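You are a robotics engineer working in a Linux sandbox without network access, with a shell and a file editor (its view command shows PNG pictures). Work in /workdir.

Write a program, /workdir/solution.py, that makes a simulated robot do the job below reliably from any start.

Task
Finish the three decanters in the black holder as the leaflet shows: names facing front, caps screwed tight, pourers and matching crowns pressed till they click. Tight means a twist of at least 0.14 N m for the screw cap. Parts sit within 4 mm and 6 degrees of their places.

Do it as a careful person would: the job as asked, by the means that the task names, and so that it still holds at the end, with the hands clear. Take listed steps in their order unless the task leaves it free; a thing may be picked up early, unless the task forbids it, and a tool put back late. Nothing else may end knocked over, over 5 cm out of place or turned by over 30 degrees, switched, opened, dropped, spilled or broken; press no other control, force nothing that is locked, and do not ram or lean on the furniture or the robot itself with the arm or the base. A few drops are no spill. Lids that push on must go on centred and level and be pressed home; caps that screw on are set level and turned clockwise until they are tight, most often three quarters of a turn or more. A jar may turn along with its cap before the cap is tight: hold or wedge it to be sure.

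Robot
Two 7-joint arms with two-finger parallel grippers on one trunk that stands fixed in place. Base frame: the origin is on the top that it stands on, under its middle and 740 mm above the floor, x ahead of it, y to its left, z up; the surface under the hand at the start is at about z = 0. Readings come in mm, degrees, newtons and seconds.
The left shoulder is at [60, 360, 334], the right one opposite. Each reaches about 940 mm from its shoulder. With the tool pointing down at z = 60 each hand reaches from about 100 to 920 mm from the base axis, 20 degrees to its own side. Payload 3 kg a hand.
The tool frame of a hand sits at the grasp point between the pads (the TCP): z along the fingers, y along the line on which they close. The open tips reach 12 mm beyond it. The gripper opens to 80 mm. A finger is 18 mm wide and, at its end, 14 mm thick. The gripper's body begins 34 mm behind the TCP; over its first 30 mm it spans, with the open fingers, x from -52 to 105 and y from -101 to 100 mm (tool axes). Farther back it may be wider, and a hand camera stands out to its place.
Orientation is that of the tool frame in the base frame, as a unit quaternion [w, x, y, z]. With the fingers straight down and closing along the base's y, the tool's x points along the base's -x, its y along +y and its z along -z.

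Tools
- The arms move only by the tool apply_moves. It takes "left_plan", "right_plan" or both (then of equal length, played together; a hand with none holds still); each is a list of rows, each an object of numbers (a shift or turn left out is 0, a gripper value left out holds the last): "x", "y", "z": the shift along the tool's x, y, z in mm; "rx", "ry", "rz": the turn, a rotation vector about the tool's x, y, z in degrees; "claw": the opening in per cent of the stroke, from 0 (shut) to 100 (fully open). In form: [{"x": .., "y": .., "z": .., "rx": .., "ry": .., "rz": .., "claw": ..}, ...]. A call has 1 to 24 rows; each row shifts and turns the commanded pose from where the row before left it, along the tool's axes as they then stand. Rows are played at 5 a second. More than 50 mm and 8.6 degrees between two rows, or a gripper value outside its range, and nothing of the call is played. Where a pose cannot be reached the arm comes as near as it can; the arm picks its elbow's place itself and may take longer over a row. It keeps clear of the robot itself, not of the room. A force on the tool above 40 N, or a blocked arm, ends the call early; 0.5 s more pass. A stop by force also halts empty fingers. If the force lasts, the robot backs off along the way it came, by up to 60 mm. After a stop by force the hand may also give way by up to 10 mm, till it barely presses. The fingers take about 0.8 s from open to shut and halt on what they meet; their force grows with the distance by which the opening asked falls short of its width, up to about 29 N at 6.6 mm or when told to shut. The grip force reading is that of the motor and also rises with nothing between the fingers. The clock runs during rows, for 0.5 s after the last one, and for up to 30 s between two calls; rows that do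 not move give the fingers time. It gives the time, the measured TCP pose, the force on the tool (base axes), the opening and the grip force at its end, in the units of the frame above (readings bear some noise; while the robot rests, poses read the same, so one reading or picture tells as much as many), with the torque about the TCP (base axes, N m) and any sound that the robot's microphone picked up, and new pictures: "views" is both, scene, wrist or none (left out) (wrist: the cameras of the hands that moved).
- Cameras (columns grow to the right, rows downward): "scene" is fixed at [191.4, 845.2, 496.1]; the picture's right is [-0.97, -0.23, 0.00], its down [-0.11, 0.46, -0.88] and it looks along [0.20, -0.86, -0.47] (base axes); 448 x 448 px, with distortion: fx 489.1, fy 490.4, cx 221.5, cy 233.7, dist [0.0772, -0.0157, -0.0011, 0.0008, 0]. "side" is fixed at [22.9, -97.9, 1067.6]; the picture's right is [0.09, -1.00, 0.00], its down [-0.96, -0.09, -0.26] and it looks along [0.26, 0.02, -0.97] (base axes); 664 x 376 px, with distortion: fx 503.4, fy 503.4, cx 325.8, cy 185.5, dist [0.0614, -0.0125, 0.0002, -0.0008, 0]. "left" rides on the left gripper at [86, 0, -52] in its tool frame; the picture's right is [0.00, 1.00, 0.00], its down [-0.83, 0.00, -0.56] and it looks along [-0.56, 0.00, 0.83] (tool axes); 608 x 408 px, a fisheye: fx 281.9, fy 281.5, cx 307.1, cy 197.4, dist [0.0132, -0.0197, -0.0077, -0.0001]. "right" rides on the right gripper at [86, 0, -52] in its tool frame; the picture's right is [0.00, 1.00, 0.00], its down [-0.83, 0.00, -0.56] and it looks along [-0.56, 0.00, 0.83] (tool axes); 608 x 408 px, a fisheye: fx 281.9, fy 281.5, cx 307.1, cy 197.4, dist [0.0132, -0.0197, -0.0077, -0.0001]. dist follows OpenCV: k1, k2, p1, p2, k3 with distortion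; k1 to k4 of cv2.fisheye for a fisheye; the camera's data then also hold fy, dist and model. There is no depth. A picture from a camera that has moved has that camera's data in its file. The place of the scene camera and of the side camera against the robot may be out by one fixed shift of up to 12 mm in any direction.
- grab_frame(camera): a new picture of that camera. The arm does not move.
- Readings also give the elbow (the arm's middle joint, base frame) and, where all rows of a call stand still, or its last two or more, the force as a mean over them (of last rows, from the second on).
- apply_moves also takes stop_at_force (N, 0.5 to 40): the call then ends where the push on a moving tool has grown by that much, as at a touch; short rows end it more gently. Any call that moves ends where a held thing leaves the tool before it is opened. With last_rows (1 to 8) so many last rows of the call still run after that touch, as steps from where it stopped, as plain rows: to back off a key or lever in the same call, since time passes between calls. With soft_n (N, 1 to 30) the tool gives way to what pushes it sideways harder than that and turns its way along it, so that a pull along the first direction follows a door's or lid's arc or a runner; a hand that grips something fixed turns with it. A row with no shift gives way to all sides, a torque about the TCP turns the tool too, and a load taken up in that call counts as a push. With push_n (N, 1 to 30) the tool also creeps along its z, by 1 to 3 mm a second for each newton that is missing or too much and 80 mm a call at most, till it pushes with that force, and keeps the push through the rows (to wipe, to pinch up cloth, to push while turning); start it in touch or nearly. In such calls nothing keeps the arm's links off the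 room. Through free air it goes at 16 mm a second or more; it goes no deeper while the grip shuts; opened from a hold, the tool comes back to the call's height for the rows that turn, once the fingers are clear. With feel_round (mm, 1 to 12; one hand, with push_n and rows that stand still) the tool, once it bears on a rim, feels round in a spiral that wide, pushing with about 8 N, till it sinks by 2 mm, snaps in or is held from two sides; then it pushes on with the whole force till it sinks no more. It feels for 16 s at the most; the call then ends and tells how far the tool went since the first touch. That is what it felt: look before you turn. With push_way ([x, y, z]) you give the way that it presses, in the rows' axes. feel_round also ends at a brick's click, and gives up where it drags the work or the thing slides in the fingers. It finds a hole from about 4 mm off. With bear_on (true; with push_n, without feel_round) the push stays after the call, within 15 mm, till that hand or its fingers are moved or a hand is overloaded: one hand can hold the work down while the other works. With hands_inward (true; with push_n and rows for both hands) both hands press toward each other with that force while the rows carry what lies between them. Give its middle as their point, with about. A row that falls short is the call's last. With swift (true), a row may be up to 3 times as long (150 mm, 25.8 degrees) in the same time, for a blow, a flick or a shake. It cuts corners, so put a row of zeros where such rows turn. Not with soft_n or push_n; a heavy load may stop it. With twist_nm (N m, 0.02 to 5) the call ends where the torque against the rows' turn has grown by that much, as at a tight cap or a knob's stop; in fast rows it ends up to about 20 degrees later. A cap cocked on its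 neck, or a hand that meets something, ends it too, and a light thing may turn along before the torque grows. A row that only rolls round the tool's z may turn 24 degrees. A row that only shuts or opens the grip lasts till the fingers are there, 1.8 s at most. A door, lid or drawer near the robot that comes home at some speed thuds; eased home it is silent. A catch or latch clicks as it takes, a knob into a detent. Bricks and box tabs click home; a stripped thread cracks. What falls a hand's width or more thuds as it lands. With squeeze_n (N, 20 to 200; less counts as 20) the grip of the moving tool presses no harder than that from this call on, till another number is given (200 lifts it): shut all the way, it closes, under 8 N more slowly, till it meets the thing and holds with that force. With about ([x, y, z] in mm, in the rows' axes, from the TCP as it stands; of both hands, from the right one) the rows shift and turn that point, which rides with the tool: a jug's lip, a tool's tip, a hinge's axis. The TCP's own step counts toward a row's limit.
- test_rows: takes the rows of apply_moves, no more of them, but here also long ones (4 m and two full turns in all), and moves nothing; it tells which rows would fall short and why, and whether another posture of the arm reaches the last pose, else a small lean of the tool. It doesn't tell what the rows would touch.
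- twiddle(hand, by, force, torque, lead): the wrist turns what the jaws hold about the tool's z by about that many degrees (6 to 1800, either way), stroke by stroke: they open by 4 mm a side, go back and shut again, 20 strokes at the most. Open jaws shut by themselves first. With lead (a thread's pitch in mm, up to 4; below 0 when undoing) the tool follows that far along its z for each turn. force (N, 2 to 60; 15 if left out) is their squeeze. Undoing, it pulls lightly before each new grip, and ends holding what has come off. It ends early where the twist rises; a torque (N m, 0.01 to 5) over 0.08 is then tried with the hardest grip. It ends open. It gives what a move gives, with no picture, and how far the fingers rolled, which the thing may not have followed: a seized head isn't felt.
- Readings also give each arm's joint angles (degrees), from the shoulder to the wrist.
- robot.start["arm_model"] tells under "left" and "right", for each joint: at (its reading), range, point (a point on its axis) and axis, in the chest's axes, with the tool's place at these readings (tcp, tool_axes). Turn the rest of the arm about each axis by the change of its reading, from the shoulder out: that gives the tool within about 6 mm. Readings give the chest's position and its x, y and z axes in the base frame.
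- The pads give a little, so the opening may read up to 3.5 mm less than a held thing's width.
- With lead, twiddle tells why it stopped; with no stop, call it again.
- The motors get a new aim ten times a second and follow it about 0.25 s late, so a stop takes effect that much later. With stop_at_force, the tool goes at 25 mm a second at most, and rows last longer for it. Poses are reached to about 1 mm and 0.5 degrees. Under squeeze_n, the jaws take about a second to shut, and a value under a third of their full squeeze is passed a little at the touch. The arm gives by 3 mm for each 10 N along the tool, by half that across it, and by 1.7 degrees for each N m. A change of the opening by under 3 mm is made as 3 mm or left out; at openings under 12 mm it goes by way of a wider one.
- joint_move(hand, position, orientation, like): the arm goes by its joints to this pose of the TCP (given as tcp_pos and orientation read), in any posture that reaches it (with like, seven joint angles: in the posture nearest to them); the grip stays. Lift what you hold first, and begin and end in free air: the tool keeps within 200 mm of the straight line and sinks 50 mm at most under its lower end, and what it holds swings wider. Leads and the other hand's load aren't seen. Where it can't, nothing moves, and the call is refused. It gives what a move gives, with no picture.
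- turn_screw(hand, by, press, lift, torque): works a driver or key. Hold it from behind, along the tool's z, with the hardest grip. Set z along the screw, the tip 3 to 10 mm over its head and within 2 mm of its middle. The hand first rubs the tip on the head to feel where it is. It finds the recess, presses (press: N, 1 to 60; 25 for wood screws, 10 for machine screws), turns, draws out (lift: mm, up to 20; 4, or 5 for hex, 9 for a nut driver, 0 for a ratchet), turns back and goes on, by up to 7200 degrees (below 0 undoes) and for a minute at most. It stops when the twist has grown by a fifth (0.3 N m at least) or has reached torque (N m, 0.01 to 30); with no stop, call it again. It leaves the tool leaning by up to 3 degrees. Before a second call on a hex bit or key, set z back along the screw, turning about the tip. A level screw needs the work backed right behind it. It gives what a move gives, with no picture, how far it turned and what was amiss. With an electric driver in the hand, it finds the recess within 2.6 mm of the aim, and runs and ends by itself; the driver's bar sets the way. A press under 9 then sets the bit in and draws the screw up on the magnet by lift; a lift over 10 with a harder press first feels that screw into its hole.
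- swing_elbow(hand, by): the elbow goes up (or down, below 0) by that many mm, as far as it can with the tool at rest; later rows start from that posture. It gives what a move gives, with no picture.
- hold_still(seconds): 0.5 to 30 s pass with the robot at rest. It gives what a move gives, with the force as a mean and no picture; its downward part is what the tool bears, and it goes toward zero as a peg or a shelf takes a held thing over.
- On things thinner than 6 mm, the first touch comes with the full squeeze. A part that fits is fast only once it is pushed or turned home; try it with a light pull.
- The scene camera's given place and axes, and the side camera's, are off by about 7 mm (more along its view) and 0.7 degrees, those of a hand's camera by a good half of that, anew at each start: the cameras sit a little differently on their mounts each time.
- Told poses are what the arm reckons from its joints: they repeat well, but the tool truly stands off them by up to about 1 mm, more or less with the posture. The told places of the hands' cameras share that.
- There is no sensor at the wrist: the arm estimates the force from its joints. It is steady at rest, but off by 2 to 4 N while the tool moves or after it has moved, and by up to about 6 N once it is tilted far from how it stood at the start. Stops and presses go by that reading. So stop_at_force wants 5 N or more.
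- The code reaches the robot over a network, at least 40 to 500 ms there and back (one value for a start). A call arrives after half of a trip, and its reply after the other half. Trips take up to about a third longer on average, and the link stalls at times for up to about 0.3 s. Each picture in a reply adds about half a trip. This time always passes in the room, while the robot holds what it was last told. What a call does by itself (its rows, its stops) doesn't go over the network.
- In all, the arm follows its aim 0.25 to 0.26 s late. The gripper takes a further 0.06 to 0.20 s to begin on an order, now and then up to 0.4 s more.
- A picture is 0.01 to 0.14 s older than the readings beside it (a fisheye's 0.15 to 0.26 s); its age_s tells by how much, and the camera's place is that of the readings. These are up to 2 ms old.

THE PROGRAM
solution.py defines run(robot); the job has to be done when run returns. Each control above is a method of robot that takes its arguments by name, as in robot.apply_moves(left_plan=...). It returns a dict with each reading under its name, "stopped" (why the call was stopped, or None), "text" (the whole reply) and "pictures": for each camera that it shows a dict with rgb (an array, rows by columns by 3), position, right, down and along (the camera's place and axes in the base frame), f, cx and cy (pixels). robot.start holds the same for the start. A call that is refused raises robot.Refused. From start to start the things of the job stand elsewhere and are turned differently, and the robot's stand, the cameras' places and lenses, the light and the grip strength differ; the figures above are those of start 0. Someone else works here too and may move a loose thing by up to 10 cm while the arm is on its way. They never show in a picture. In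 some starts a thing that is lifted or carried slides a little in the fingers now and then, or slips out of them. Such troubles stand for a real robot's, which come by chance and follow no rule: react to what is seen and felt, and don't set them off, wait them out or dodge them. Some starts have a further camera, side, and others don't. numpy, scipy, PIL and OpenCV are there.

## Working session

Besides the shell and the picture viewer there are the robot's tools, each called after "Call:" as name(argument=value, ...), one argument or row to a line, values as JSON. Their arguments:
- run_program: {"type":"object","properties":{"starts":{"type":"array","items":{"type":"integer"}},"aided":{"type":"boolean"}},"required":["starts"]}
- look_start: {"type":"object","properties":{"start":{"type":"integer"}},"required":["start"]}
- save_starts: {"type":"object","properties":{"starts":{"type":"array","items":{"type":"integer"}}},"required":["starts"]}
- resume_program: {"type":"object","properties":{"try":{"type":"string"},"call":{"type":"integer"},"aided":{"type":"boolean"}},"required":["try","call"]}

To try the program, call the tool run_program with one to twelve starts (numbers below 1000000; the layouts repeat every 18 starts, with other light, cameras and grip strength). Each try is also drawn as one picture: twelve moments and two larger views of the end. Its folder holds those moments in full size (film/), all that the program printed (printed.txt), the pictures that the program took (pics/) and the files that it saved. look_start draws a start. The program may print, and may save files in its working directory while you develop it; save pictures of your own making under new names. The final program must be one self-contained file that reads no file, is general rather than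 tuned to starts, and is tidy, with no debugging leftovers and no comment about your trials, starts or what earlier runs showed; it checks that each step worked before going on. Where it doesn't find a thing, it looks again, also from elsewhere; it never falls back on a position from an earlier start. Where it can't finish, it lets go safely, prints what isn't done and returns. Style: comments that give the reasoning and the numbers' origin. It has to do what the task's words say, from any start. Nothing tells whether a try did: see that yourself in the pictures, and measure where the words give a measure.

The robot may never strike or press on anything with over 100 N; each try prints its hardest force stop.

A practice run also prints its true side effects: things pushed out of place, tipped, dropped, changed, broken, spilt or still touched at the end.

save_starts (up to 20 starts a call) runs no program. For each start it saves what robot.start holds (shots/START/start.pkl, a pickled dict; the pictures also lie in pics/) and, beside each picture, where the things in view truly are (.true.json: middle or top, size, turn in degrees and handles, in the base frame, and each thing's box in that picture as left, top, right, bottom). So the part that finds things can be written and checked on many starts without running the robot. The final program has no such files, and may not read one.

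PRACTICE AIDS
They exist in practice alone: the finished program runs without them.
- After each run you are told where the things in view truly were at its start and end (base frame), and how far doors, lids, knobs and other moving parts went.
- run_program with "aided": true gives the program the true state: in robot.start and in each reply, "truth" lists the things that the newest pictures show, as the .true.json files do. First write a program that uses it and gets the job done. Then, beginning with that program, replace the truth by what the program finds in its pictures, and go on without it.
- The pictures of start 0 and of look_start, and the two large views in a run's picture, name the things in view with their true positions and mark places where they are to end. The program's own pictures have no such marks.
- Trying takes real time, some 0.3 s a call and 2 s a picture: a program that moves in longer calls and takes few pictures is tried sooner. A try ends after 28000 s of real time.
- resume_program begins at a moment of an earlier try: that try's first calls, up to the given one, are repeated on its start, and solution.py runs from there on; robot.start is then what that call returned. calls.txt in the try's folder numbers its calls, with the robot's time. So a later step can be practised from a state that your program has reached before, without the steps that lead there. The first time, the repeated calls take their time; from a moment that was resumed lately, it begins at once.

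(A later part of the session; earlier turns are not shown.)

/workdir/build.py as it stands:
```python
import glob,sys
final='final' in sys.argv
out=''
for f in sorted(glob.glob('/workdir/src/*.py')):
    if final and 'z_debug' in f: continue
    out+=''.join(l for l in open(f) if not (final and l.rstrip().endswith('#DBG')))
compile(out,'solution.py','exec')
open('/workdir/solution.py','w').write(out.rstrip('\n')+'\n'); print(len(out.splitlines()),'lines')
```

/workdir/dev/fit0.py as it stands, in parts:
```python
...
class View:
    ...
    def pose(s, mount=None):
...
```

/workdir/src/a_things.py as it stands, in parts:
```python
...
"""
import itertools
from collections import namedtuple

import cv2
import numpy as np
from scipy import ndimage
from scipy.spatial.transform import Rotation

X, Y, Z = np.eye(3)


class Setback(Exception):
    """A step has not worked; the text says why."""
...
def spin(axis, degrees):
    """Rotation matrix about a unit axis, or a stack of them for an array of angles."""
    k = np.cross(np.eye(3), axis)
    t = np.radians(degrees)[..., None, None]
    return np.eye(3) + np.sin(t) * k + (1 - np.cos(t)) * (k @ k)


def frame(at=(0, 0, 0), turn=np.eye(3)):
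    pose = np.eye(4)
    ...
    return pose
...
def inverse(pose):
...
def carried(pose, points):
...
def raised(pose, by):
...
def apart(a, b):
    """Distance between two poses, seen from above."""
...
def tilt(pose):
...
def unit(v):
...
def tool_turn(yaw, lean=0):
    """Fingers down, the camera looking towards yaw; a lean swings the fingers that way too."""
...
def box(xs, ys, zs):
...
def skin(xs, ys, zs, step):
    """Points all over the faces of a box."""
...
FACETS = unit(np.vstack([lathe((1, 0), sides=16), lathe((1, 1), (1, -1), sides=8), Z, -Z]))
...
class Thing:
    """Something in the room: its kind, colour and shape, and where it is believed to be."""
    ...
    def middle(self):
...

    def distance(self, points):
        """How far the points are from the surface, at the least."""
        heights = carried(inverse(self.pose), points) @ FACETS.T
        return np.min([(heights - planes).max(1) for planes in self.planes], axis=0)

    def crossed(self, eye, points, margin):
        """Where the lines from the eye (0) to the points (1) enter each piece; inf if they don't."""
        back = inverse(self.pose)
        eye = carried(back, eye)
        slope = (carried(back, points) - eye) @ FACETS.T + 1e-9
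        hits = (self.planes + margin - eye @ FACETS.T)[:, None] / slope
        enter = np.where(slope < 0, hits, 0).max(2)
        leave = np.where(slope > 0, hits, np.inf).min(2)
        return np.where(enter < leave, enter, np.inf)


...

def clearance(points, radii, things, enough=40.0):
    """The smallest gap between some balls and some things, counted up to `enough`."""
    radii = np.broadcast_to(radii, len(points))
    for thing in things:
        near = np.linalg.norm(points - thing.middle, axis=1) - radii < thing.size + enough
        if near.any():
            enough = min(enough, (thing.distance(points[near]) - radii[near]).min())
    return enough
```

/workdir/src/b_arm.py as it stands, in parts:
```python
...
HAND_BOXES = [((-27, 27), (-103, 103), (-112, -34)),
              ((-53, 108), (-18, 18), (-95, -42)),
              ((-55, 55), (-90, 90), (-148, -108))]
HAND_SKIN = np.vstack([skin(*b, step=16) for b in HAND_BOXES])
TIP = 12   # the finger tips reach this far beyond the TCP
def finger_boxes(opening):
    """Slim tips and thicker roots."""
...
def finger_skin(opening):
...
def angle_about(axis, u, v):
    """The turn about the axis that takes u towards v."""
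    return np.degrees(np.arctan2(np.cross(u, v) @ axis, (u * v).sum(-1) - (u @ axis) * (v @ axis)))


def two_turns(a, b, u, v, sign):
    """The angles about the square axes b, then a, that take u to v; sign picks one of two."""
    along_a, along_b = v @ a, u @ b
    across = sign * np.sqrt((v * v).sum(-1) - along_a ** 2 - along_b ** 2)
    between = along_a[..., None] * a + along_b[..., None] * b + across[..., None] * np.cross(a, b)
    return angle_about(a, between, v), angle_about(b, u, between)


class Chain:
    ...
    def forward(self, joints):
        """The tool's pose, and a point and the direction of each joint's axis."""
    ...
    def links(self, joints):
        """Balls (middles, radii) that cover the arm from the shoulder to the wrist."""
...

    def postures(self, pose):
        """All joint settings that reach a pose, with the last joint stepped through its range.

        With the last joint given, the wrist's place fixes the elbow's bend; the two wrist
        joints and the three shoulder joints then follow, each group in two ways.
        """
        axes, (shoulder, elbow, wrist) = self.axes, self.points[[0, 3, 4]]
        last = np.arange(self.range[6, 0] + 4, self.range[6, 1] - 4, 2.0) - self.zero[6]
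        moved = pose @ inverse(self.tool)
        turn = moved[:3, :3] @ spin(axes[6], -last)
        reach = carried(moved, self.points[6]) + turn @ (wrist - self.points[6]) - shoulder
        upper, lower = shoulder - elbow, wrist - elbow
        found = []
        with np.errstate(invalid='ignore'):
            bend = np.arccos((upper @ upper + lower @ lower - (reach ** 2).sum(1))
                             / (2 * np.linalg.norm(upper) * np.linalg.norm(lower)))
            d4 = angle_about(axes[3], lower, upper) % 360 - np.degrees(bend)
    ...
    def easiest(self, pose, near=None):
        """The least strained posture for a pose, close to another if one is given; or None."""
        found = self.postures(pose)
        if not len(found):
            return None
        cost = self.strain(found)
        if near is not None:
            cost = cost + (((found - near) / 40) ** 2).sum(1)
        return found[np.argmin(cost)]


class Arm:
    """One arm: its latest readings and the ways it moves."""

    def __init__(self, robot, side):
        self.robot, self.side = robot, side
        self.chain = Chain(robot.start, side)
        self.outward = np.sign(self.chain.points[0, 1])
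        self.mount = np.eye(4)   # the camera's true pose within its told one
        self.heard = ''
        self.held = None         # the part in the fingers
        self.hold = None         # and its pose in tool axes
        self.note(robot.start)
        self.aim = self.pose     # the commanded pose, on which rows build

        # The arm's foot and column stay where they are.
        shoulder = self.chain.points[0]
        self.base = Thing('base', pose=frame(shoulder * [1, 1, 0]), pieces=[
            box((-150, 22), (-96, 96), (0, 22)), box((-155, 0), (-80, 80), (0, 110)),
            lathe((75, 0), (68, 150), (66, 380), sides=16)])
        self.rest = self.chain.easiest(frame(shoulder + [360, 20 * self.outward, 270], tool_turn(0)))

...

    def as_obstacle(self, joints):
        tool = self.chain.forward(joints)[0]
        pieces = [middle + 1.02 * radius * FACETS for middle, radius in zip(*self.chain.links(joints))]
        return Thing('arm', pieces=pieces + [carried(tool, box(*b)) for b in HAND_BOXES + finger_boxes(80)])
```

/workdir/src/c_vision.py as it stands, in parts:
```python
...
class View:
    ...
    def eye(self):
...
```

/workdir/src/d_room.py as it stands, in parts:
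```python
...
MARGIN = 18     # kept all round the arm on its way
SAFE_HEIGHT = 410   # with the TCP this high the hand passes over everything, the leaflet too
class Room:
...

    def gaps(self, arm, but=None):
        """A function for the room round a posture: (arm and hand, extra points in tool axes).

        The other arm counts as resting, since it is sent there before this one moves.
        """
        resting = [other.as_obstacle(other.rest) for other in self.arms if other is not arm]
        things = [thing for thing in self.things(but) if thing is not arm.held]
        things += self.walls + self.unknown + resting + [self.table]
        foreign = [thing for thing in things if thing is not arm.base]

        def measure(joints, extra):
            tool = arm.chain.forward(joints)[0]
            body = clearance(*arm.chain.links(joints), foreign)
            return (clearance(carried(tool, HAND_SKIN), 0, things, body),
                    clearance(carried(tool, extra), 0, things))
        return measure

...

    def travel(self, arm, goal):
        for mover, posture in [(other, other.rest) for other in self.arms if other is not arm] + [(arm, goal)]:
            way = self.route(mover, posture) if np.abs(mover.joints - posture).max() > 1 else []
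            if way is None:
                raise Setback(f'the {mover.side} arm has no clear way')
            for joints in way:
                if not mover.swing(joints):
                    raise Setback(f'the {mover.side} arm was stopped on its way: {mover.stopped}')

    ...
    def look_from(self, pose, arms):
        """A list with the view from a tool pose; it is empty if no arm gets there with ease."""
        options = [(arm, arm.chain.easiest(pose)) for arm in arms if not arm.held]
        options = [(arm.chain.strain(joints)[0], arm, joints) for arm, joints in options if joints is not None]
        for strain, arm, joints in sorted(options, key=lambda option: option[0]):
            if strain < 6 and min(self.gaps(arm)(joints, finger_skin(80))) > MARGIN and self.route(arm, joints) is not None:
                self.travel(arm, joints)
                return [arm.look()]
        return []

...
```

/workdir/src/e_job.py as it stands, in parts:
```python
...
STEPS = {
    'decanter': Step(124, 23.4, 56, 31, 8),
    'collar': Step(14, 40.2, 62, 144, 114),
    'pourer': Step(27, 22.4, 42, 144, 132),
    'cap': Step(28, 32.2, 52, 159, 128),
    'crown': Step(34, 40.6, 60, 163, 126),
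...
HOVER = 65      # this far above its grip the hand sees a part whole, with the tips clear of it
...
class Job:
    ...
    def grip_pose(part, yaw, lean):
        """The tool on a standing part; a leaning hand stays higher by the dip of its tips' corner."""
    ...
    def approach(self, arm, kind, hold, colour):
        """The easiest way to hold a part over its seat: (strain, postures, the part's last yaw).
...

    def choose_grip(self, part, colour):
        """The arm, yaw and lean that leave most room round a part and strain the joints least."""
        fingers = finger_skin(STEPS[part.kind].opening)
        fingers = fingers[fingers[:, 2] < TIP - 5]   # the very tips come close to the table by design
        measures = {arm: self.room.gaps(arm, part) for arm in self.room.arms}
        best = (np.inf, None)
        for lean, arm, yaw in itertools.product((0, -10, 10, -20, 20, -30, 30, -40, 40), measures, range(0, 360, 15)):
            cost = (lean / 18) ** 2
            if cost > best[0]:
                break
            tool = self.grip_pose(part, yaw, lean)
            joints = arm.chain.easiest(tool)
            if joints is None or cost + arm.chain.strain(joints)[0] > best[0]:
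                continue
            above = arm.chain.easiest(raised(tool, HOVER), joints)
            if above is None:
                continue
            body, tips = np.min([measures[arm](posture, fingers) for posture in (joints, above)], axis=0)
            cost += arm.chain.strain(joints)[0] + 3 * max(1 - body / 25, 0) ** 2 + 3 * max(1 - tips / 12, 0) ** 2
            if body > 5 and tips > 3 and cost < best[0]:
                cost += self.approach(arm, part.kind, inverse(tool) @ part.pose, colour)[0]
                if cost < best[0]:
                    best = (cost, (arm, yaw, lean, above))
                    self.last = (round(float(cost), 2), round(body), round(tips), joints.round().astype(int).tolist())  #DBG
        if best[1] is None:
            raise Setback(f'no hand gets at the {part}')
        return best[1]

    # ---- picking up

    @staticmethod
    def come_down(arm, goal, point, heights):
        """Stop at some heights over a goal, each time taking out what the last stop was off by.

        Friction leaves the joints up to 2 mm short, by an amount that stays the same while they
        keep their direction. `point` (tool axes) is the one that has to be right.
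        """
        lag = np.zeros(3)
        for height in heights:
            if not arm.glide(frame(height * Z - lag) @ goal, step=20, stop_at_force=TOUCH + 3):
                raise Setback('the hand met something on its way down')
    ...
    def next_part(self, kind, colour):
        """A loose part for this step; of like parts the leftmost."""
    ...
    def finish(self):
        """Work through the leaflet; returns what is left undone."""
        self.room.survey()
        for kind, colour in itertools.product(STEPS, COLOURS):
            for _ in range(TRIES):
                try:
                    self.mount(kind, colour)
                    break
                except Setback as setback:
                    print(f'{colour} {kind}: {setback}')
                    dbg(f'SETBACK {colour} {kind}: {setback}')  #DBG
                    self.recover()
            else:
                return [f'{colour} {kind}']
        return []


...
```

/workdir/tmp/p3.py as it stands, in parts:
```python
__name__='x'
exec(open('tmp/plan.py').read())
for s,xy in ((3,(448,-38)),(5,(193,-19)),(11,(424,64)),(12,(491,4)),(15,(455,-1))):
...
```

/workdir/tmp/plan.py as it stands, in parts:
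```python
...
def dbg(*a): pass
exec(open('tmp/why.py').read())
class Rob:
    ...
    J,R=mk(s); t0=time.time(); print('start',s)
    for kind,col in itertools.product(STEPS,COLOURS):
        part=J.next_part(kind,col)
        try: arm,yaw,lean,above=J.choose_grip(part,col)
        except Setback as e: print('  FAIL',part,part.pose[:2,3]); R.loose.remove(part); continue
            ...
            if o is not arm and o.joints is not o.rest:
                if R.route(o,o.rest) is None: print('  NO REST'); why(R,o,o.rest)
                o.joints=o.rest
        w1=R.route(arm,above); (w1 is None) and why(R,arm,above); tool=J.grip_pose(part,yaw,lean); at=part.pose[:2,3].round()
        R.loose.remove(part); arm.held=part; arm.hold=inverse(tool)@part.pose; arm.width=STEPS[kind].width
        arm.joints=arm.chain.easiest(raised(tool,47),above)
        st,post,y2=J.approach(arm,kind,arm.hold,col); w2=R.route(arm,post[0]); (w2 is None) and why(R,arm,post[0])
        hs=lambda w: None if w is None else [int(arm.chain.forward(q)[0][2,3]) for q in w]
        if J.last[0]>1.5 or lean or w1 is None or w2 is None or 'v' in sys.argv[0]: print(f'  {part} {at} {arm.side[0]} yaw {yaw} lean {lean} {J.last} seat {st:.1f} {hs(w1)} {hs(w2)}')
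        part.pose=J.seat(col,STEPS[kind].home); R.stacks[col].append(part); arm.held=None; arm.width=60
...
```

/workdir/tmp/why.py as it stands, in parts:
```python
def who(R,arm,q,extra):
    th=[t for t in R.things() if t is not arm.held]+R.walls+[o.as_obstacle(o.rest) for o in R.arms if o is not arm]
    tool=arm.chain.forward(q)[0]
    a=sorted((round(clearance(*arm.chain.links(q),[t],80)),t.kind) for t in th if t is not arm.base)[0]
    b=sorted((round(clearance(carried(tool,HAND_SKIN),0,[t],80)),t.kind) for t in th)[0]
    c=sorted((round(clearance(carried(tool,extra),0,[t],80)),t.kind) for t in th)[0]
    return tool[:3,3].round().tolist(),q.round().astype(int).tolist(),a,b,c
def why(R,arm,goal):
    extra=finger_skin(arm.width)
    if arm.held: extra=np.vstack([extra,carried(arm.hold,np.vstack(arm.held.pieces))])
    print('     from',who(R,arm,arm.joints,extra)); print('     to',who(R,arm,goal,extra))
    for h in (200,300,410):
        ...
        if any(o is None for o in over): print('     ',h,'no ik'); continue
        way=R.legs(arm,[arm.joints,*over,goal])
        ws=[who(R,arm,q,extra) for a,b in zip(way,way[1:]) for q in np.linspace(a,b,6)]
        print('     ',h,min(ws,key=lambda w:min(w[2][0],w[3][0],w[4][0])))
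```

```bash
cd /workdir && python3 - <<'E'
s=open('src/a_things.py').read()
s=s.replace("import itertools\nfrom collections import namedtuple\n","import heapq\nimport itertools\nfrom collections import namedtuple\nfrom functools import lru_cache\n")
s=s.replace("from scipy import ndimage\n","from scipy import ndimage\nfrom scipy.sparse.csgraph import dijkstra\n")
open('src/a_things.py','w').write(s)

s=open('src/b_arm.py').read()
s=s.replace('''    def postures(self, pose):
        """All joint settings that reach a pose, with the last joint stepped through its range.
''','''    def postures(self, pose, last):
        """All joint settings that reach a pose, for some settings of the last joint.
''')
s=s.replace("""        last = np.arange(self.range[6, 0] + 4, self.range[6, 1] - 4, 2.0) - self.zero[6]
""","""        last = last - self.zero[6]
""")
a=s.index("        found = self.postures(pose)\n"); b=s.index("\n\nclass Arm")
s=s[:a]+'''        last = np.arange(*self.range[6], 3.0)
        for _ in range(2):   # coarse, then fine: with the upper arm upright, a little changes much
            found = self.postures(pose, last)
            if not len(found):
                return None
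            cost = self.strain(found) + (0 if near is None else (((found - near) / 40) ** 2).sum(1))
            best = found[np.argmin(cost)]
            last = best[6] + np.linspace(-3, 3, 41)
        return best
'''+s[b:]
s=s.replace("frame(shoulder + [360, 20 * self.outward, 270], tool_turn(0)))","frame(shoulder + [380, 0, 450], tool_turn(0, 40)))")
open('src/b_arm.py','w').write(s)

s=open('src/d_room.py').read()
a=s.index("    def gaps(self"); b=s.index("    def travel(")
s=s[:a]+'''    def obstacles(self, arm, but=None):
        """The other arm counts as resting, since it is sent there before this one moves."""
        things = [thing for thing in self.things(but) if thing is not arm.held]
        return things + self.walls + self.unknown + [self.table] + [other.resting for other in self.arms if other is not arm]

    @staticmethod
    def link_gap(arm, joints, things):
        """The balls round the links are generous by about 10 mm."""
        return 10 + clearance(*arm.chain.links(joints), [thing for thing in things if thing is not arm.base])

    @staticmethod
    def legs(arm, start, end, hold):
        """Cut a move into legs short enough for joint_move to go directly, the load kept upright."""
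        count = int(np.ceil((np.abs(end - start) / [45, 45, 45, 45, 45, 45, 95]).max()))
        way = list(np.linspace(start, end, max(count, 1) + 1))
        for k in range(1, count if hold is not None else 0):
            tool = arm.chain.forward(way[k])[0]
            load = tool @ hold
            if tilt(load) > 5:
                tool[:3, :3] = spin(unit(np.cross(load[:3, 2], Z)), tilt(load)) @ tool[:3, :3]
                level = arm.chain.easiest(tool, way[k])
                way[k] = way[k] if level is None else level
        return way

    def route(self, arm, start, goal, load=None, hold=None):
        """A short, low and clear way between two postures, as a list of postures; or None.

        If the direct way is blocked, it leads through poses over its ends and in between. The
        shortest chain of these is checked, and links that fail are struck out one by one.
        """
        things = self.obstacles(arm, load)
        points = [HAND_SKIN, finger_skin(STEPS[load.kind].width if load else 80)]
        if load:
            points += [carried(hold, skin(*np.c_[piece.min(0), piece.max(0)], step=13)) for piece in load.pieces]
        points = np.vstack(points)

        def gap(joints):
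            tool = arm.chain.forward(joints)[0]
            return tool, clearance(carried(tool, points), 0, things, self.link_gap(arm, joints, things))

        def clear(joints):
            tool, room = gap(joints)   # over its two ends a way can't be roomier than they are
            return room >= min(MARGIN, *(0.7 * least - 1 + 0.2 * apart(tool, end) for end, least in ends))

        @lru_cache(maxsize=None)
        def link(i, j):
            way = self.legs(arm, nodes[i], nodes[j], hold)
            checks = np.vstack([np.linspace(a, b, int(np.abs((b - a) / [2, 2, 3, 2, 4, 4, 8]).max()) + 2)[1:]
                                for a, b in zip(way, way[1:])])
            return way[1:] if all(clear(joints) for first in (2, 0, 3, 1) for joints in checks[first::4]) else None

        nodes, ends = [start, goal], [gap(start), gap(goal)]
        if link(0, 1):
            return link(0, 1)
        for joints, (tool, _), (far, _) in zip((start, goal), ends, ends[::-1]):
            poses = [raised(tool, up) for up in (35, 70, 110, 150, 200, 270)]
            for share, height in itertools.product((0.25, 0.55), (130, 200, 250, 300, 350, SAFE_HEIGHT)):
                x, y = tool[:2, 3] + share * (far - tool)[:2, 3]
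                poses.append(frame((max(x, 200 + 180 * share), y, height), tool[:3, :3]))
            postures = [arm.chain.easiest(pose, joints) for pose in poses]
            nodes += [posture for posture in postures if posture is not None and clear(posture)]
        heights = np.array([arm.chain.forward(joints)[0][2, 3] for joints in nodes])
        lengths = np.linalg.norm((np.array(nodes)[:, None] - nodes) * [1, 1, 1, 1, 0.5, 0.5, 0.3], axis=2)
        lengths = 10 + lengths * (1 + (heights[:, None] + heights) / 600)
        while True:
            before = dijkstra(lengths, indices=0, return_predecessors=True)[1]
            if before[1] < 0:
                return None
            chain = [1]
            while chain[0] != 0:
                chain.insert(0, before[chain[0]])
            blocked = next((pair for pair in zip(chain, chain[1:]) if not link(*pair)), None)
            if blocked is None:
                return [joints for pair in zip(chain, chain[1:]) for joints in link(*pair)]
            lengths[blocked] = lengths[blocked[::-1]] = np.inf

'''+s[b:]
s=s.replace("""            way = self.route(mover, posture) if np.abs(mover.joints - posture).max() > 1 else []
            if way is None:""","""            if np.abs(mover.joints - posture).max() < 2:
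                continue
            way = self.route(mover, mover.joints, posture, mover.held, mover.hold if mover.held else None)
            if way is None:""")
s=s.replace("""            if strain < 6 and min(self.gaps(arm)(joints, finger_skin(80))) > MARGIN and self.route(arm, joints) is not None:
""","""            things, hand = self.obstacles(arm), carried(pose, np.vstack([HAND_SKIN, finger_skin(80)]))
            room = clearance(hand, 0, things, self.link_gap(arm, joints, things))
            if strain < 6 and room > MARGIN and self.route(arm, arm.joints, joints):
""")
open('src/d_room.py','w').write(s)

s=open('src/b_arm.py').read()
a=s.index("    def as_obstacle(self")
s=s[:a].rstrip('\n')+'\n\n\n'
s=s.replace("""        self.rest = self.chain.easiest(frame(shoulder + [380, 0, 450], tool_turn(0, 40)))
""","""        # While the other arm works, this one rests high up.
        tool = frame(shoulder + [380, 0, 450], tool_turn(0, 40))
        self.rest = self.chain.easiest(tool)
        balls = [middle + 1.02 * radius * FACETS for middle, radius in zip(*self.chain.links(self.rest))]
        self.resting = Thing('arm', pieces=balls + [carried(tool, box(*b)) for b in HAND_BOXES + finger_boxes(80)])
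""")
open('src/b_arm.py','w').write(s)

s=open('src/e_job.py').read()
a=s.index("    def choose_grip("); b=s.index("    # ---- picking up")
s=s[:a]+'''    def choose_grip(self, part, colour):
        """The arm, yaw and lean that leave most room round a part and strain the joints least.

        Each choice runs up its cost in stages, the quick ones first, and only the cheapest
        so far is taken further. The first to get through is the best.
        """
        room = self.room
        fingers = finger_skin(STEPS[part.kind].opening)
        fingers = fingers[fingers[:, 2] < TIP - 5]   # the very tips come close to the table by design
        obstacles = {arm: room.obstacles(arm, part) for arm in room.arms}
        near = [thing for thing in room.things(part) + room.walls + [room.table]
                if thing.distance(part.middle[None])[0] < 230]

        def crowding(gap, ample):
            return 3 * max(1 - gap / ample, 0) ** 2 + 12 * max(1 - gap / 8, 0) ** 2 if gap > 2 else np.inf

        @lru_cache(maxsize=None)
        def hand_cost(yaw, lean):
            tool = self.grip_pose(part, yaw, lean)
            return (crowding(clearance(carried(tool, HAND_SKIN), 0, near), 25)
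                    + crowding(clearance(carried(tool, fingers), 0, near), 10))

        @lru_cache(maxsize=None)
        def seating(arm, yaw, lean):
            hold = inverse(self.grip_pose(part, yaw, lean)) @ part.pose
            return self.approach(arm, part.kind, hold, colour)

        def stages(arm, yaw, lean):
            yield (lean / 18) ** 2 + 0.3 * (np.abs(arm.joints - arm.rest).max() < 2)
            yield hand_cost(yaw, lean)
            tool = self.grip_pose(part, yaw, lean)
            joints = arm.chain.easiest(tool)
            yield np.inf if joints is None else arm.chain.strain(joints)[0]
            above = arm.chain.easiest(raised(tool, HOVER), joints)
            yield np.inf if above is None else crowding(min(
                clearance(carried(raised(tool, HOVER), HAND_SKIN), 0, obstacles[arm]),
                *(room.link_gap(arm, posture, obstacles[arm]) for posture in (joints, above))), 35)
            strain, postures, _ = seating(arm, yaw if part.kind == 'decanter' else 0, lean)
            yield strain
            hold = inverse(tool) @ part.pose
            if not (room.route(arm, above, postures[0], part, hold) and room.route(arm, arm.joints, above)):
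                yield np.inf
            self.last = (round(float(cost), 2), round(clearance(carried(tool, HAND_SKIN), 0, near)), round(room.link_gap(arm, joints, obstacles[arm])), joints.round().astype(int).tolist())  #DBG
            return arm, yaw, lean, above

        choices = itertools.product(room.arms, range(0, 360, 5), range(-40, 41, 5))
        queue = [(0.0, index, stages(*choice)) for index, choice in enumerate(choices)]
        while queue[0][0] < np.inf:
            cost, index, choice = queue[0]
            try:
                heapq.heapreplace(queue, (cost + next(choice), index, choice))
            except StopIteration as through:
                return through.value
        raise Setback(f'no hand gets at the {part}')

'''+s[b:]
open('src/e_job.py','w').write(s)

s=open('tmp/plan.py').read()
s=s.replace("R.route(o,o.rest)","R.route(o,o.joints,o.rest)").replace("R.route(arm,above)","R.route(arm,arm.joints,above)").replace("R.route(arm,post[0])","R.route(arm,arm.joints,post[0],part,arm.hold)")
s=s.replace("        part=J.next_part(kind,col)\n","        part=J.next_part(kind,col); t1=time.time()\n").replace("{hs(w2)}')","{hs(w2)} {time.time()-t1:.0f}s')").replace("J.last[0]>1.5 or lean","J.last[0]>2.5 or time.time()-t1>6")
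open('tmp/plan.py','w').write(s)
s=open('tmp/why.py').read().replace("o.as_obstacle(o.rest)","o.resting").replace("way=R.legs(arm,[arm.joints,*over,goal])","way=[arm.joints,*over,goal]")
open('tmp/why.py','w').write(s)
E
export OMP_NUM_THREADS=1; (timeout 560 python3 -u tmp/plan.py 0 1 2 3 4 5 6 7 8 > tmp/o1 2>&1 & timeout 560 python3 -u tmp/plan.py 9 10 11 12 13 14 15 16 17 > tmp/o2 2>&1; wait); cat tmp/o1 tmp/o2
```

```text
start 0
  collar [374. 415.] l yaw 10 lean -15 (1.3, 40, 50, [-10, 17, 0, 158, 0, 20, 0]) seat 0.1 [166, 129, 80] [135, 218, 183] 10s
  collar [391.  21.] l yaw 5 lean 0 (3.13, 8, 27, [46, 27, 0, 140, 0, 13, 51]) seat 1.0 [148, 78] [95, 161, 200, 182] 7s
  collar [ 360. -102.] l yaw 355 lean -10 (2.67, 10, 44, [46, 36, 9, 120, 4, 31, 45]) seat 0.0 [181, 115, 80] [172, 183] 8s
  pourer [ 245. -315.] l yaw 330 lean -15 (1.17, 28, 33, [67, 57, 8, 75, 4, 60, 39]) seat 0.1 [95] [200, 211, 196] 9s
  pourer [ 245. -370.] l yaw 25 lean -15 (1.42, 23, 35, [64, 61, 13, 72, 5, 47, 92]) seat 0.1 [192, 95] [200, 196] 9s
  pourer [ 245. -425.] l yaw 40 lean -25 (3.07, 23, 34, [67, 70, 11, 56, 18, 47, 99]) seat 0.1 [178, 96] [113, 160, 197] 15s
  cap [ 364. -455.] r yaw 345 lean -15 (3.81, 10, 50, [-17, 13, -1, 159, -1, 23, -1]) seat 1.1 [413, 94] [200, 212] 14s
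   106 s
start 1
  red decanter [314. 480.] l yaw 15 lean -25 (3.4, 40, 50, [-23, -7, 0, 161, -5, 51, -5]) seat 0.2 [462, 191] [299, 181] 9s
  blue decanter [215. 341.] r yaw 160 lean 20 (2.53, 31, 17, [59, 45, 18, 86, 10, 50, -94]) seat 0.1 [539, 191] [278, 349, 181] 7s
  green decanter [378. 324.] r yaw 240 lean -5 (0.18, 40, 50, [65, 48, 0, 78, 0, 49, -175]) seat 0.1 [209, 189] [278, 289, 179] 7s
  collar [369. 153.] r yaw 180 lean 15 (2.83, 8, 49, [44, 42, 13, 107, 6, 40, -130]) seat 0.1 [174, 129, 80] [199, 183] 4s
  pourer [ 245. -215.] l yaw 330 lean -20 (2.87, 21, 50, [59, 44, 11, 100, 6, 53, 34]) seat 1.2 [479, 96] [199, 197] 17s
  cap [ 321. -206.] l yaw 295 lean -20 (2.67, 15, 50, [65, 48, 0, 89, 0, 63, 0]) seat 1.0 [169, 95] [193, 213] 11s
  red crown [ 415. -243.] r yaw 50 lean -5 (0.6, 24, 50, [25, 16, -6, 156, -4, 13, -27]) seat 0.0 [426, 99] [249, 221] 7s
   91 s
start 2
  blue decanter [226. 191.] r yaw 120 lean -5 (0.11, 36, 50, [78, 23, -4, 119, -3, 41, -43]) seat 0.0 [189] [281, 299, 179] 12s
  green decanter [451. 232.] l yaw 45 lean 0 (0.36, 40, 50, [19, 2, -1, 154, 0, 24, 63]) seat 0.0 [483, 188] [227, 289, 179] 16s
  collar [468.   2.] l yaw 0 lean 10 (2.57, 8, 22, [55, 34, -12, 130, -2, 9, 48]) seat 0.1 [448, 80] [126, 200, 183] 4s
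  pourer [ 245. -315.] l yaw 330 lean -15 (1.16, 28, 33, [67, 57, 8, 74, 4, 60, 39]) seat 0.1 [158, 95] [200, 211, 196] 7s
  pourer [ 245. -370.] l yaw 25 lean -15 (1.41, 23, 35, [64, 61, 13, 72, 5, 47, 92]) seat 0.1 [192, 95] [200, 196] 9s
  pourer [ 245. -425.] l yaw 225 lean 20 (2.66, 26, 24, [65, 70, 16, 57, 5, 46, -69]) seat 0.1 [130, 96] [154, 197] 14s
  cap [ 383. -425.] r yaw 335 lean -20 (2.5, 18, 50, [-18, 15, 5, 154, 5, 30, 7]) seat 0.7 [414, 95] [147, 181, 213] 8s
  red crown [ 403. -344.] l yaw 115 lean -10 (0.68, 29, 50, [64, 61, 0, 70, 0, 39, -181]) seat 0.1 [643, 402, 100] [171, 222, 222] 7s
  green crown [ 474. -195.] l yaw 0 lean 10 (2.63, 11, 15, [62, 47, -9, 96, -3, 31, 59]) seat 0.0 [502, 100] [142, 201, 257, 222] 3s
   98 s
start 3
  red decanter [275. 476.] r yaw 275 lean -30 (4.85, 40, 29, [54, 70, 36, 57, -31, 33, -192]) seat 0.0 [660, 442, 191] [199, 219, 316, 451, 181] 26s
  blue decanter [175. 235.] r yaw 130 lean 15 (1.07, 21, 50, [59, 25, 19, 122, 10, 25, -63]) seat 0.1 [178, 190] [207, 350, 180] 8s
  green decanter [483. 259.] r yaw 215 lean -5 (0.18, 25, 50, [57, 47, -2, 79, -1, 49, -158]) seat 0.1 [210, 189] [277, 289, 179] 8s
  collar [448. -38.] l yaw 20 lean 0 (5.45, 4, 36, [46, 35, 0, 123, 0, 22, 66]) seat 0.0 [458, 78] [170, 181] 3s
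  pourer [ 245. -215.] l yaw 325 lean -20 (2.63, 20, 50, [61, 44, 9, 99, 5, 54, 30]) seat 1.3 [96] [148, 200, 197] 15s
  pourer [ 245. -270.] l yaw 115 lean -5 (0.43, 26, 31, [75, 43, -1, 105, 0, 27, -171]) seat 0.2 [194, 94] [146, 180, 197, 195] 7s
  cap [ 320. -215.] l yaw 290 lean -15 (2.52, 20, 50, [67, 47, -1, 93, -1, 56, -4]) seat 1.6 [170, 94] [197, 212] 8s
  red crown [ 398. -266.] r yaw 15 lean -10 (0.9, 27, 50, [15, 14, 0, 157, 0, 19, 0]) seat 0.0 [422, 100] [156, 257, 222] 9s
   103 s
start 4
  red decanter [476. 349.] r yaw 245 lean -15 (1.31, 40, 50, [58, 58, 1, 63, 0, 44, -186]) seat 0.1 [595, 225, 190] [242, 275, 305, 330, 180] 18s
  green decanter [312. 347.] r yaw 120 lean -5 (0.23, 40, 31, [73, 53, -3, 68, -2, 63, -48]) seat 0.1 [211, 189] [296, 349, 214, 179] 10s
  pourer [ 245. -215.] l yaw 300 lean -20 (2.78, 24, 39, [68, 45, 3, 95, 2, 59, 10]) seat 1.2 [484, 96] [148, 204, 197] 21s
  pourer [ 245. -270.] l yaw 115 lean -5 (0.43, 27, 31, [75, 43, -1, 105, 0, 27, -171]) seat 0.2 [193, 94] [146, 180, 197, 195] 8s
  cap [ 337. -167.] r yaw 340 lean -10 (1.69, 26, 50, [23, 15, 13, 160, 24, 12, 31]) seat 0.0 [416, 94] [146, 185, 212] 9s
   102 s
start 5
  red decanter [433. 359.] l yaw 325 lean -10 (1.02, 25, 50, [2, -1, 0, 155, -10, 35, -25]) seat 0.2 [478, 190] [282, 300, 180] 6s
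  blue decanter [185. 179.] r yaw 155 lean 0 (0.53, 39, 37, [77, 19, 0, 127, 0, 34, -78]) seat 0.2 [508, 188] [350, 179] 11s
  green decanter [381. 234.] l yaw 350 lean -15 (1.39, 40, 50, [21, -3, 0, 156, 4, 42, 7]) seat 0.2 [474, 190] [245, 330, 180] 31s
start 9
  red decanter [472. 418.] l yaw 330 lean -20 (2.28, 40, 50, [0, 8, -5, 142, -14, 48, -23]) seat 0.7 [191] [181] 18s
  blue decanter [226. 334.] r yaw 200 lean 20 (2.53, 19, 27, [65, 52, 12, 70, 7, 71, -130]) seat 0.6 [550, 191] [243, 290, 300, 216, 181] 7s
  green decanter [307. 311.] r yaw 35 lean -5 (0.18, 40, 50, [67, 45, 2, 81, 1, 58, 33]) seat 0.1 [211, 189] [323, 409, 179] 11s
  collar [ 54. 151.] r yaw 10 lean -25 (3.38, 14, 35, [52, 38, 32, 128, 10, 28, 61]) seat 0.1 [199, 81] [199, 184] 13s
  pourer [ 245. -215.] l yaw 305 lean -20 (2.47, 25, 42, [67, 45, 4, 96, 3, 59, 14]) seat 1.2 [162, 96] [148, 205, 197] 16s
   99 s
start 10
  red decanter [530. 292.] l yaw 55 lean -10 (0.81, 34, 50, [-2, 11, 8, 139, 12, 36, 51]) seat 0.1 [190] [250, 213, 180] 6s
  blue decanter [135. 228.] r yaw 110 lean 25 (3.73, 40, 27, [49, 26, 32, 132, 4, 4, -38]) seat 0.5 [489, 191] [229, 350, 181] 8s
  green decanter [342. 274.] r yaw 245 lean -20 (1.55, 40, 50, [67, 34, -1, 109, 0, 17, -179]) seat 0.3 [191] [275, 331, 181] 24s
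  pourer [ 245. -425.] l yaw 40 lean -25 (3.06, 29, 34, [67, 70, 11, 56, 18, 47, 99]) seat 0.1 [178, 96] [113, 160, 197] 9s
  cap [ 426. -449.] r yaw 300 lean -15 (2.25, 23, 50, [-37, 19, 19, 151, 10, 23, 32]) seat 1.1 [421, 94] [144, 200, 212] 9s
   93 s
start 11
  red decanter [481. 305.] r yaw 95 lean 5 (0.66, 30, 50, [56, 57, 3, 62, 1, 57, -39]) seat 0.0 [574, 189] [258, 300, 179] 8s
  blue decanter [195. 176.] r yaw 120 lean -5 (0.12, 28, 37, [80, 21, -4, 124, -3, 39, -41]) seat 0.0 [189] [300, 300, 179] 6s
  green decanter [323. 204.] r yaw 30 lean -20 (1.58, 40, 50, [55, 37, 8, 95, 6, 66, 29]) seat 0.3 [209, 191] [318, 410, 181] 24s
  pourer [ 245. -315.] l yaw 330 lean -15 (1.17, 27, 33, [67, 57, 8, 75, 4, 60, 39]) seat 0.1 [157, 95] [199, 211, 196] 9s
  pourer [ 245. -370.] l yaw 25 lean -15 (1.42, 23, 35, [64, 61, 13, 72, 5, 47, 92]) seat 0.1 [192, 95] [199, 196] 9s
  pourer [ 245. -425.] l yaw 40 lean -25 (3.15, 20, 34, [67, 70, 11, 56, 18, 47, 99]) seat 0.1 [178, 96] [113, 160, 197] 13s
  cap [ 334. -315.] l yaw 135 lean -5 (0.37, 25, 45, [70, 54, -2, 84, -1, 38, -156]) seat 0.3 [171, 128, 93] [187, 211] 6s
  cap [ 339. -394.] l yaw 105 lean -10 (1.24, 16, 46, [69, 67, 1, 59, 0, 44, -186]) seat 0.0 [242, 191, 94] [183, 212] 8s
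  cap [ 298. -509.] r yaw 0 lean -25 (3.6, 28, 33, [-24, 13, -5, 160, -21, 31, -9]) seat 0.3 [471, 200, 95] [138, 199, 213] 9s
   115 s
start 12
  blue decanter [155. 180.] r yaw 145 lean 10 (0.99, 40, 35, [65, 18, 14, 131, 10, 28, -76]) seat 0.5 [190] [263, 350, 180] 8s
  green decanter [422. 217.] l yaw 0 lean -5 (0.58, 40, 50, [22, 0, -1, 155, 4, 30, 18]) seat 0.1 [481, 189] [228, 289, 179] 9s
  collar [491.   4.] l yaw 0 lean 15 (9.65, 3, 15, [60, 36, -18, 129, -2, 5, 48]) seat 0.1 [163, 115, 80] [122, 200, 183] 4s
  pourer [ 245. -425.] l yaw 40 lean -25 (3.45, 16, 34, [67, 70, 11, 56, 18, 47, 99]) seat 0.1 [178, 96] [113, 160, 197] 8s
  cap [ 315. -451.] r yaw 340 lean -25 (3.43, 34, 50, [-20, 12, 0, 160, 0, 32, 0]) seat 0.3 [402, 95] [138, 199, 213] 8s
   69 s
start 13
  blue decanter [288. 210.] r yaw 130 lean -5 (0.11, 39, 50, [73, 28, -4, 111, -3, 43, -58]) seat 0.0 [189] [299, 299, 179] 6s
  green decanter [380. 198.] l yaw 345 lean -10 (1.12, 40, 50, [26, -3, 0, 157, 3, 36, 8]) seat 0.2 [477, 190] [245, 330, 180] 25s
  collar [504. 259.] r yaw 165 lean -5 (0.51, 28, 50, [58, 64, -4, 66, -2, 49, -108]) seat 0.0 [529, 199, 79] [143, 182] 6s
  pourer [ 245. -425.] l yaw 230 lean 20 (2.79, 22, 21, [65, 69, 15, 59, 5, 43, -64]) seat 0.1 [130, 96] [154, 197] 8s
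  cap [ 277. -494.] r yaw 350 lean -30 (4.27, 31, 38, [-26, 13, -2, 160, -14, 37, -5]) seat 0.1 [397, 95] [137, 200, 213] 10s
   90 s
start 14
  red decanter [363. 442.] l yaw 25 lean -25 (2.56, 40, 50, [-15, -2, -2, 155, 4, 52, 5]) seat 0.2 [465, 191] [200, 181] 13s
  blue decanter [138. 196.] r yaw 140 lean 10 (1.35, 40, 28, [68, 20, 13, 129, 9, 27, -68]) seat 0.1 [507, 190] [299, 180] 7s
  green decanter [412. 251.] r yaw 65 lean -5 (0.18, 40, 50, [60, 44, 0, 83, 0, 58, -5]) seat 0.1 [206, 189] [290, 350, 179] 9s
  pourer [ 245. -215.] l yaw 330 lean -20 (2.94, 20, 50, [59, 44, 11, 100, 6, 53, 34]) seat 1.2 [479, 96] [199, 197] 28s
  pourer [ 245. -270.] l yaw 115 lean -5 (0.44, 26, 31, [75, 43, -1, 105, 0, 27, -171]) seat 0.2 [193, 94] [146, 180, 197, 195] 6s
```

```bash
cd /workdir && sed -i 's/itertools.product(STEPS,COLOURS)/itertools.product(STEPS,COLOURS[::-1])/' tmp/plan.py && sed -i 's/itertools.product(STEPS, COLOURS)/itertools.product(STEPS, reversed(COLOURS))/' src/e_job.py && export OMP_NUM_THREADS=1 && python3 -m cProfile -o tmp/prof tmp/plan.py 0 | tail -12; python3 -c "
import pstats; p=pstats.Stats('tmp/prof'); p.sort_stats('cumtime').print_stats(28)" | tail -34 | cut -c1-150
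```

```text
start 0
  green decanter [405. 116.] l yaw 50 lean 0 (0.3, 27, 50, [35, 3, 0, 152, 0, 25, 85]) seat 0.0 [485, 189] [199, 194, 178] 7s
  collar [374. 415.] l yaw 10 lean -15 (1.58, 40, 50, [-10, 17, 0, 158, 0, 20, 0]) seat 0.0 [404, 80] [132, 162, 183] 9s
  collar [391.  21.] l yaw 5 lean 0 (3.13, 8, 27, [46, 27, 0, 140, 0, 13, 51]) seat 1.0 [113, 78] [95, 161, 200, 182] 4s
  collar [ 360. -102.] l yaw 355 lean -15 (2.82, 10, 49, [42, 37, 13, 117, 6, 37, 43]) seat 0.1 [194, 150, 80] [199, 183] 5s
  pourer [ 245. -315.] l yaw 330 lean -15 (1.15, 28, 33, [67, 57, 8, 75, 4, 60, 39]) seat 0.0 [184, 95] [199, 196] 7s
  pourer [ 245. -370.] l yaw 25 lean -15 (1.42, 23, 35, [64, 61, 13, 72, 5, 47, 92]) seat 0.1 [169, 130, 95] [176, 249, 196] 8s
  pourer [ 245. -425.] l yaw 40 lean -25 (3.11, 23, 34, [67, 70, 11, 56, 18, 47, 99]) seat 0.1 [178, 96] [148, 194, 197] 10s
  cap [ 364. -455.] r yaw 345 lean -10 (2.4, 15, 50, [-17, 13, 0, 162, -2, 15, -1]) seat 0.0 [412, 94] [133, 212] 6s
   86 s
   Ordered by: cumulative time
   List reduced from 2394 to 28 due to restriction <28>

   ncalls  tottime  percall  cumtime  percall filename:lineno(function)
    438/1    0.012    0.000   87.375   87.375 {built-in method builtins.exec}
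        1    0.043    0.043   87.375   87.375 tmp/plan.py:1(<module>)
56580/56499    0.038    0.000   72.916    0.001 {built-in method builtins.next}
       15    0.108    0.007   68.596    4.573 /workdir/src/e_job.py:61(choose_grip)
    93032    0.195    0.000   68.314    0.001 /workdir/src/e_job.py:88(stages)
     7788    0.254    0.000   47.899    0.006 /workdir/src/b_arm.py:116(easiest)
    13738    5.815    0.000   46.564    0.003 /workdir/src/b_arm.py:69(postures)
       65    0.041    0.001   30.803    0.474 /workdir/src/d_room.py:58(route)
    25773    4.728    0.000   27.052    0.001 /workdir/src/a_things.py:173(clearance)
     4482    0.034    0.000   21.250    0.005 /workdir/src/d_room.py:70(gap)
   300771    4.770    0.000   21.119    0.000 /workdir/src/a_things.py:32(spin)
     4352    0.032    0.000   20.788    0.005 /workdir/src/d_room.py:74(clear)
    82428    1.614    0.000   16.484    0.000 /workdir/src/b_arm.py:27(two_turns)
   233546    2.501    0.000   14.698    0.000 /workdir/src/b_arm.py:22(angle_about)
      301    0.008    0.000   14.386    0.048 /workdir/src/d_room.py:78(link)
      339    0.002    0.000   14.200    0.042 {built-in method builtins.all}
     3399    0.008    0.000   14.198    0.004 /workdir/src/d_room.py:83(<genexpr>)
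   121909    4.975    0.000   13.569    0.000 /workdir/src/a_things.py:153(distance)
  1824881   11.679    0.000   11.679    0.000 {method 'reduce' of 'numpy.ufunc' objects}
     7272    0.035    0.000    9.861    0.001 /workdir/src/e_job.py:77(hand_cost)
      309    0.002    0.000    8.615    0.028 /workdir/src/d_room.py:105(<genexpr>)
     5987    0.051    0.000    7.978    0.001 /workdir/src/d_room.py:39(link_gap)
    11819    0.635    0.000    6.689    0.001 /workdir/src/b_arm.py:46(forward)
      186    0.019    0.000    6.204    0.033 /workdir/src/e_job.py:44(approach)
```

```bash
cd /workdir && python3 - <<'E'
s=open('src/a_things.py').read()
s=s.replace("""X, Y, Z = np.eye(3)
""","""X, Y, Z = np.eye(3)
CROSS = np.cross(np.eye(3), np.eye(3)[:, None])   # CROSS @ a @ b is the cross product of a and b
""")
s=s.replace("    k = np.cross(np.eye(3), axis)\n","    k = CROSS @ axis\n")
a=s.index("    def distance(self"); b=s.index("    def crossed(")
s=s[:a]+'''    def distance(self, point):
        """How far a point is from each piece, at the least."""
        return (FACETS @ ((point - self.pose[:3, 3]) @ self.pose[:3, :3]) - self.planes).max(1)

'''+s[b:]
a=s.index("def clearance(")
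s=s[:a]+'''def clearance(points, radii, things, enough=40.0):
    """The smallest gap between some balls and some things, counted up to `enough`."""
    centre = points.mean(0)
    span = (np.linalg.norm(points - centre, axis=1) + radii).max()
    for thing in things:
        near = thing.planes[thing.distance(centre) < span + enough]
        if len(near):
            heights = FACETS @ thing.pose[:3, :3].T @ (points - thing.pose[:3, 3]).T
            enough = min(enough, *(((heights - planes[:, None]).max(0) - radii).min() for planes in near))
    return enough


'''
open('src/a_things.py','w').write(s)
s=open('src/b_arm.py').read()
s=s.replace("np.arctan2(np.cross(u, v) @ axis, (u","np.arctan2((v @ (CROSS @ axis) * u).sum(-1), (u")
s=s.replace("across[..., None] * np.cross(a, b)","across[..., None] * (CROSS @ a @ b)")
open('src/b_arm.py','w').write(s)
s=open('src/e_job.py').read()
s=s.replace("""        near = [thing for thing in room.things(part) + room.walls + [room.table]
                if thing.distance(part.middle[None])[0] < 230]
""","""        near = room.things(part) + room.walls + [room.table]
""")
open('src/e_job.py','w').write(s)
E
python3 - <<'E'
exec(open('/workdir/dev/off.py').read())
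a=np.array([.3,.5,.8]);b=np.array([1,2,.1]);u=np.array([[3,1,2.]])
print(CROSS@a@b,np.cross(a,b),(b@(CROSS@a)*u).sum(-1),np.cross(u,b)@a)
E
export OMP_NUM_THREADS=1; python3 tmp/plan.py 0 | tail -12
```

```text
[-1.55  0.77  0.1 ] [-1.55  0.77  0.1 ] [3.68] [3.68]
start 0
  collar [391.  21.] l yaw 5 lean 0 (3.13, 8, 27, [46, 27, 0, 140, 0, 13, 51]) seat 1.0 [113, 78] [95, 161, 200, 182] 2s
  collar [ 360. -102.] l yaw 355 lean -15 (2.82, 10, 49, [42, 37, 13, 117, 6, 37, 43]) seat 0.1 [194, 150, 80] [199, 183] 2s
  pourer [ 245. -425.] l yaw 40 lean -25 (3.11, 23, 34, [67, 70, 11, 56, 18, 47, 99]) seat 0.1 [178, 96] [148, 194, 197] 4s
   30 s
```

```bash
cd /workdir && python3 build.py
```

```text
1269 lines
```

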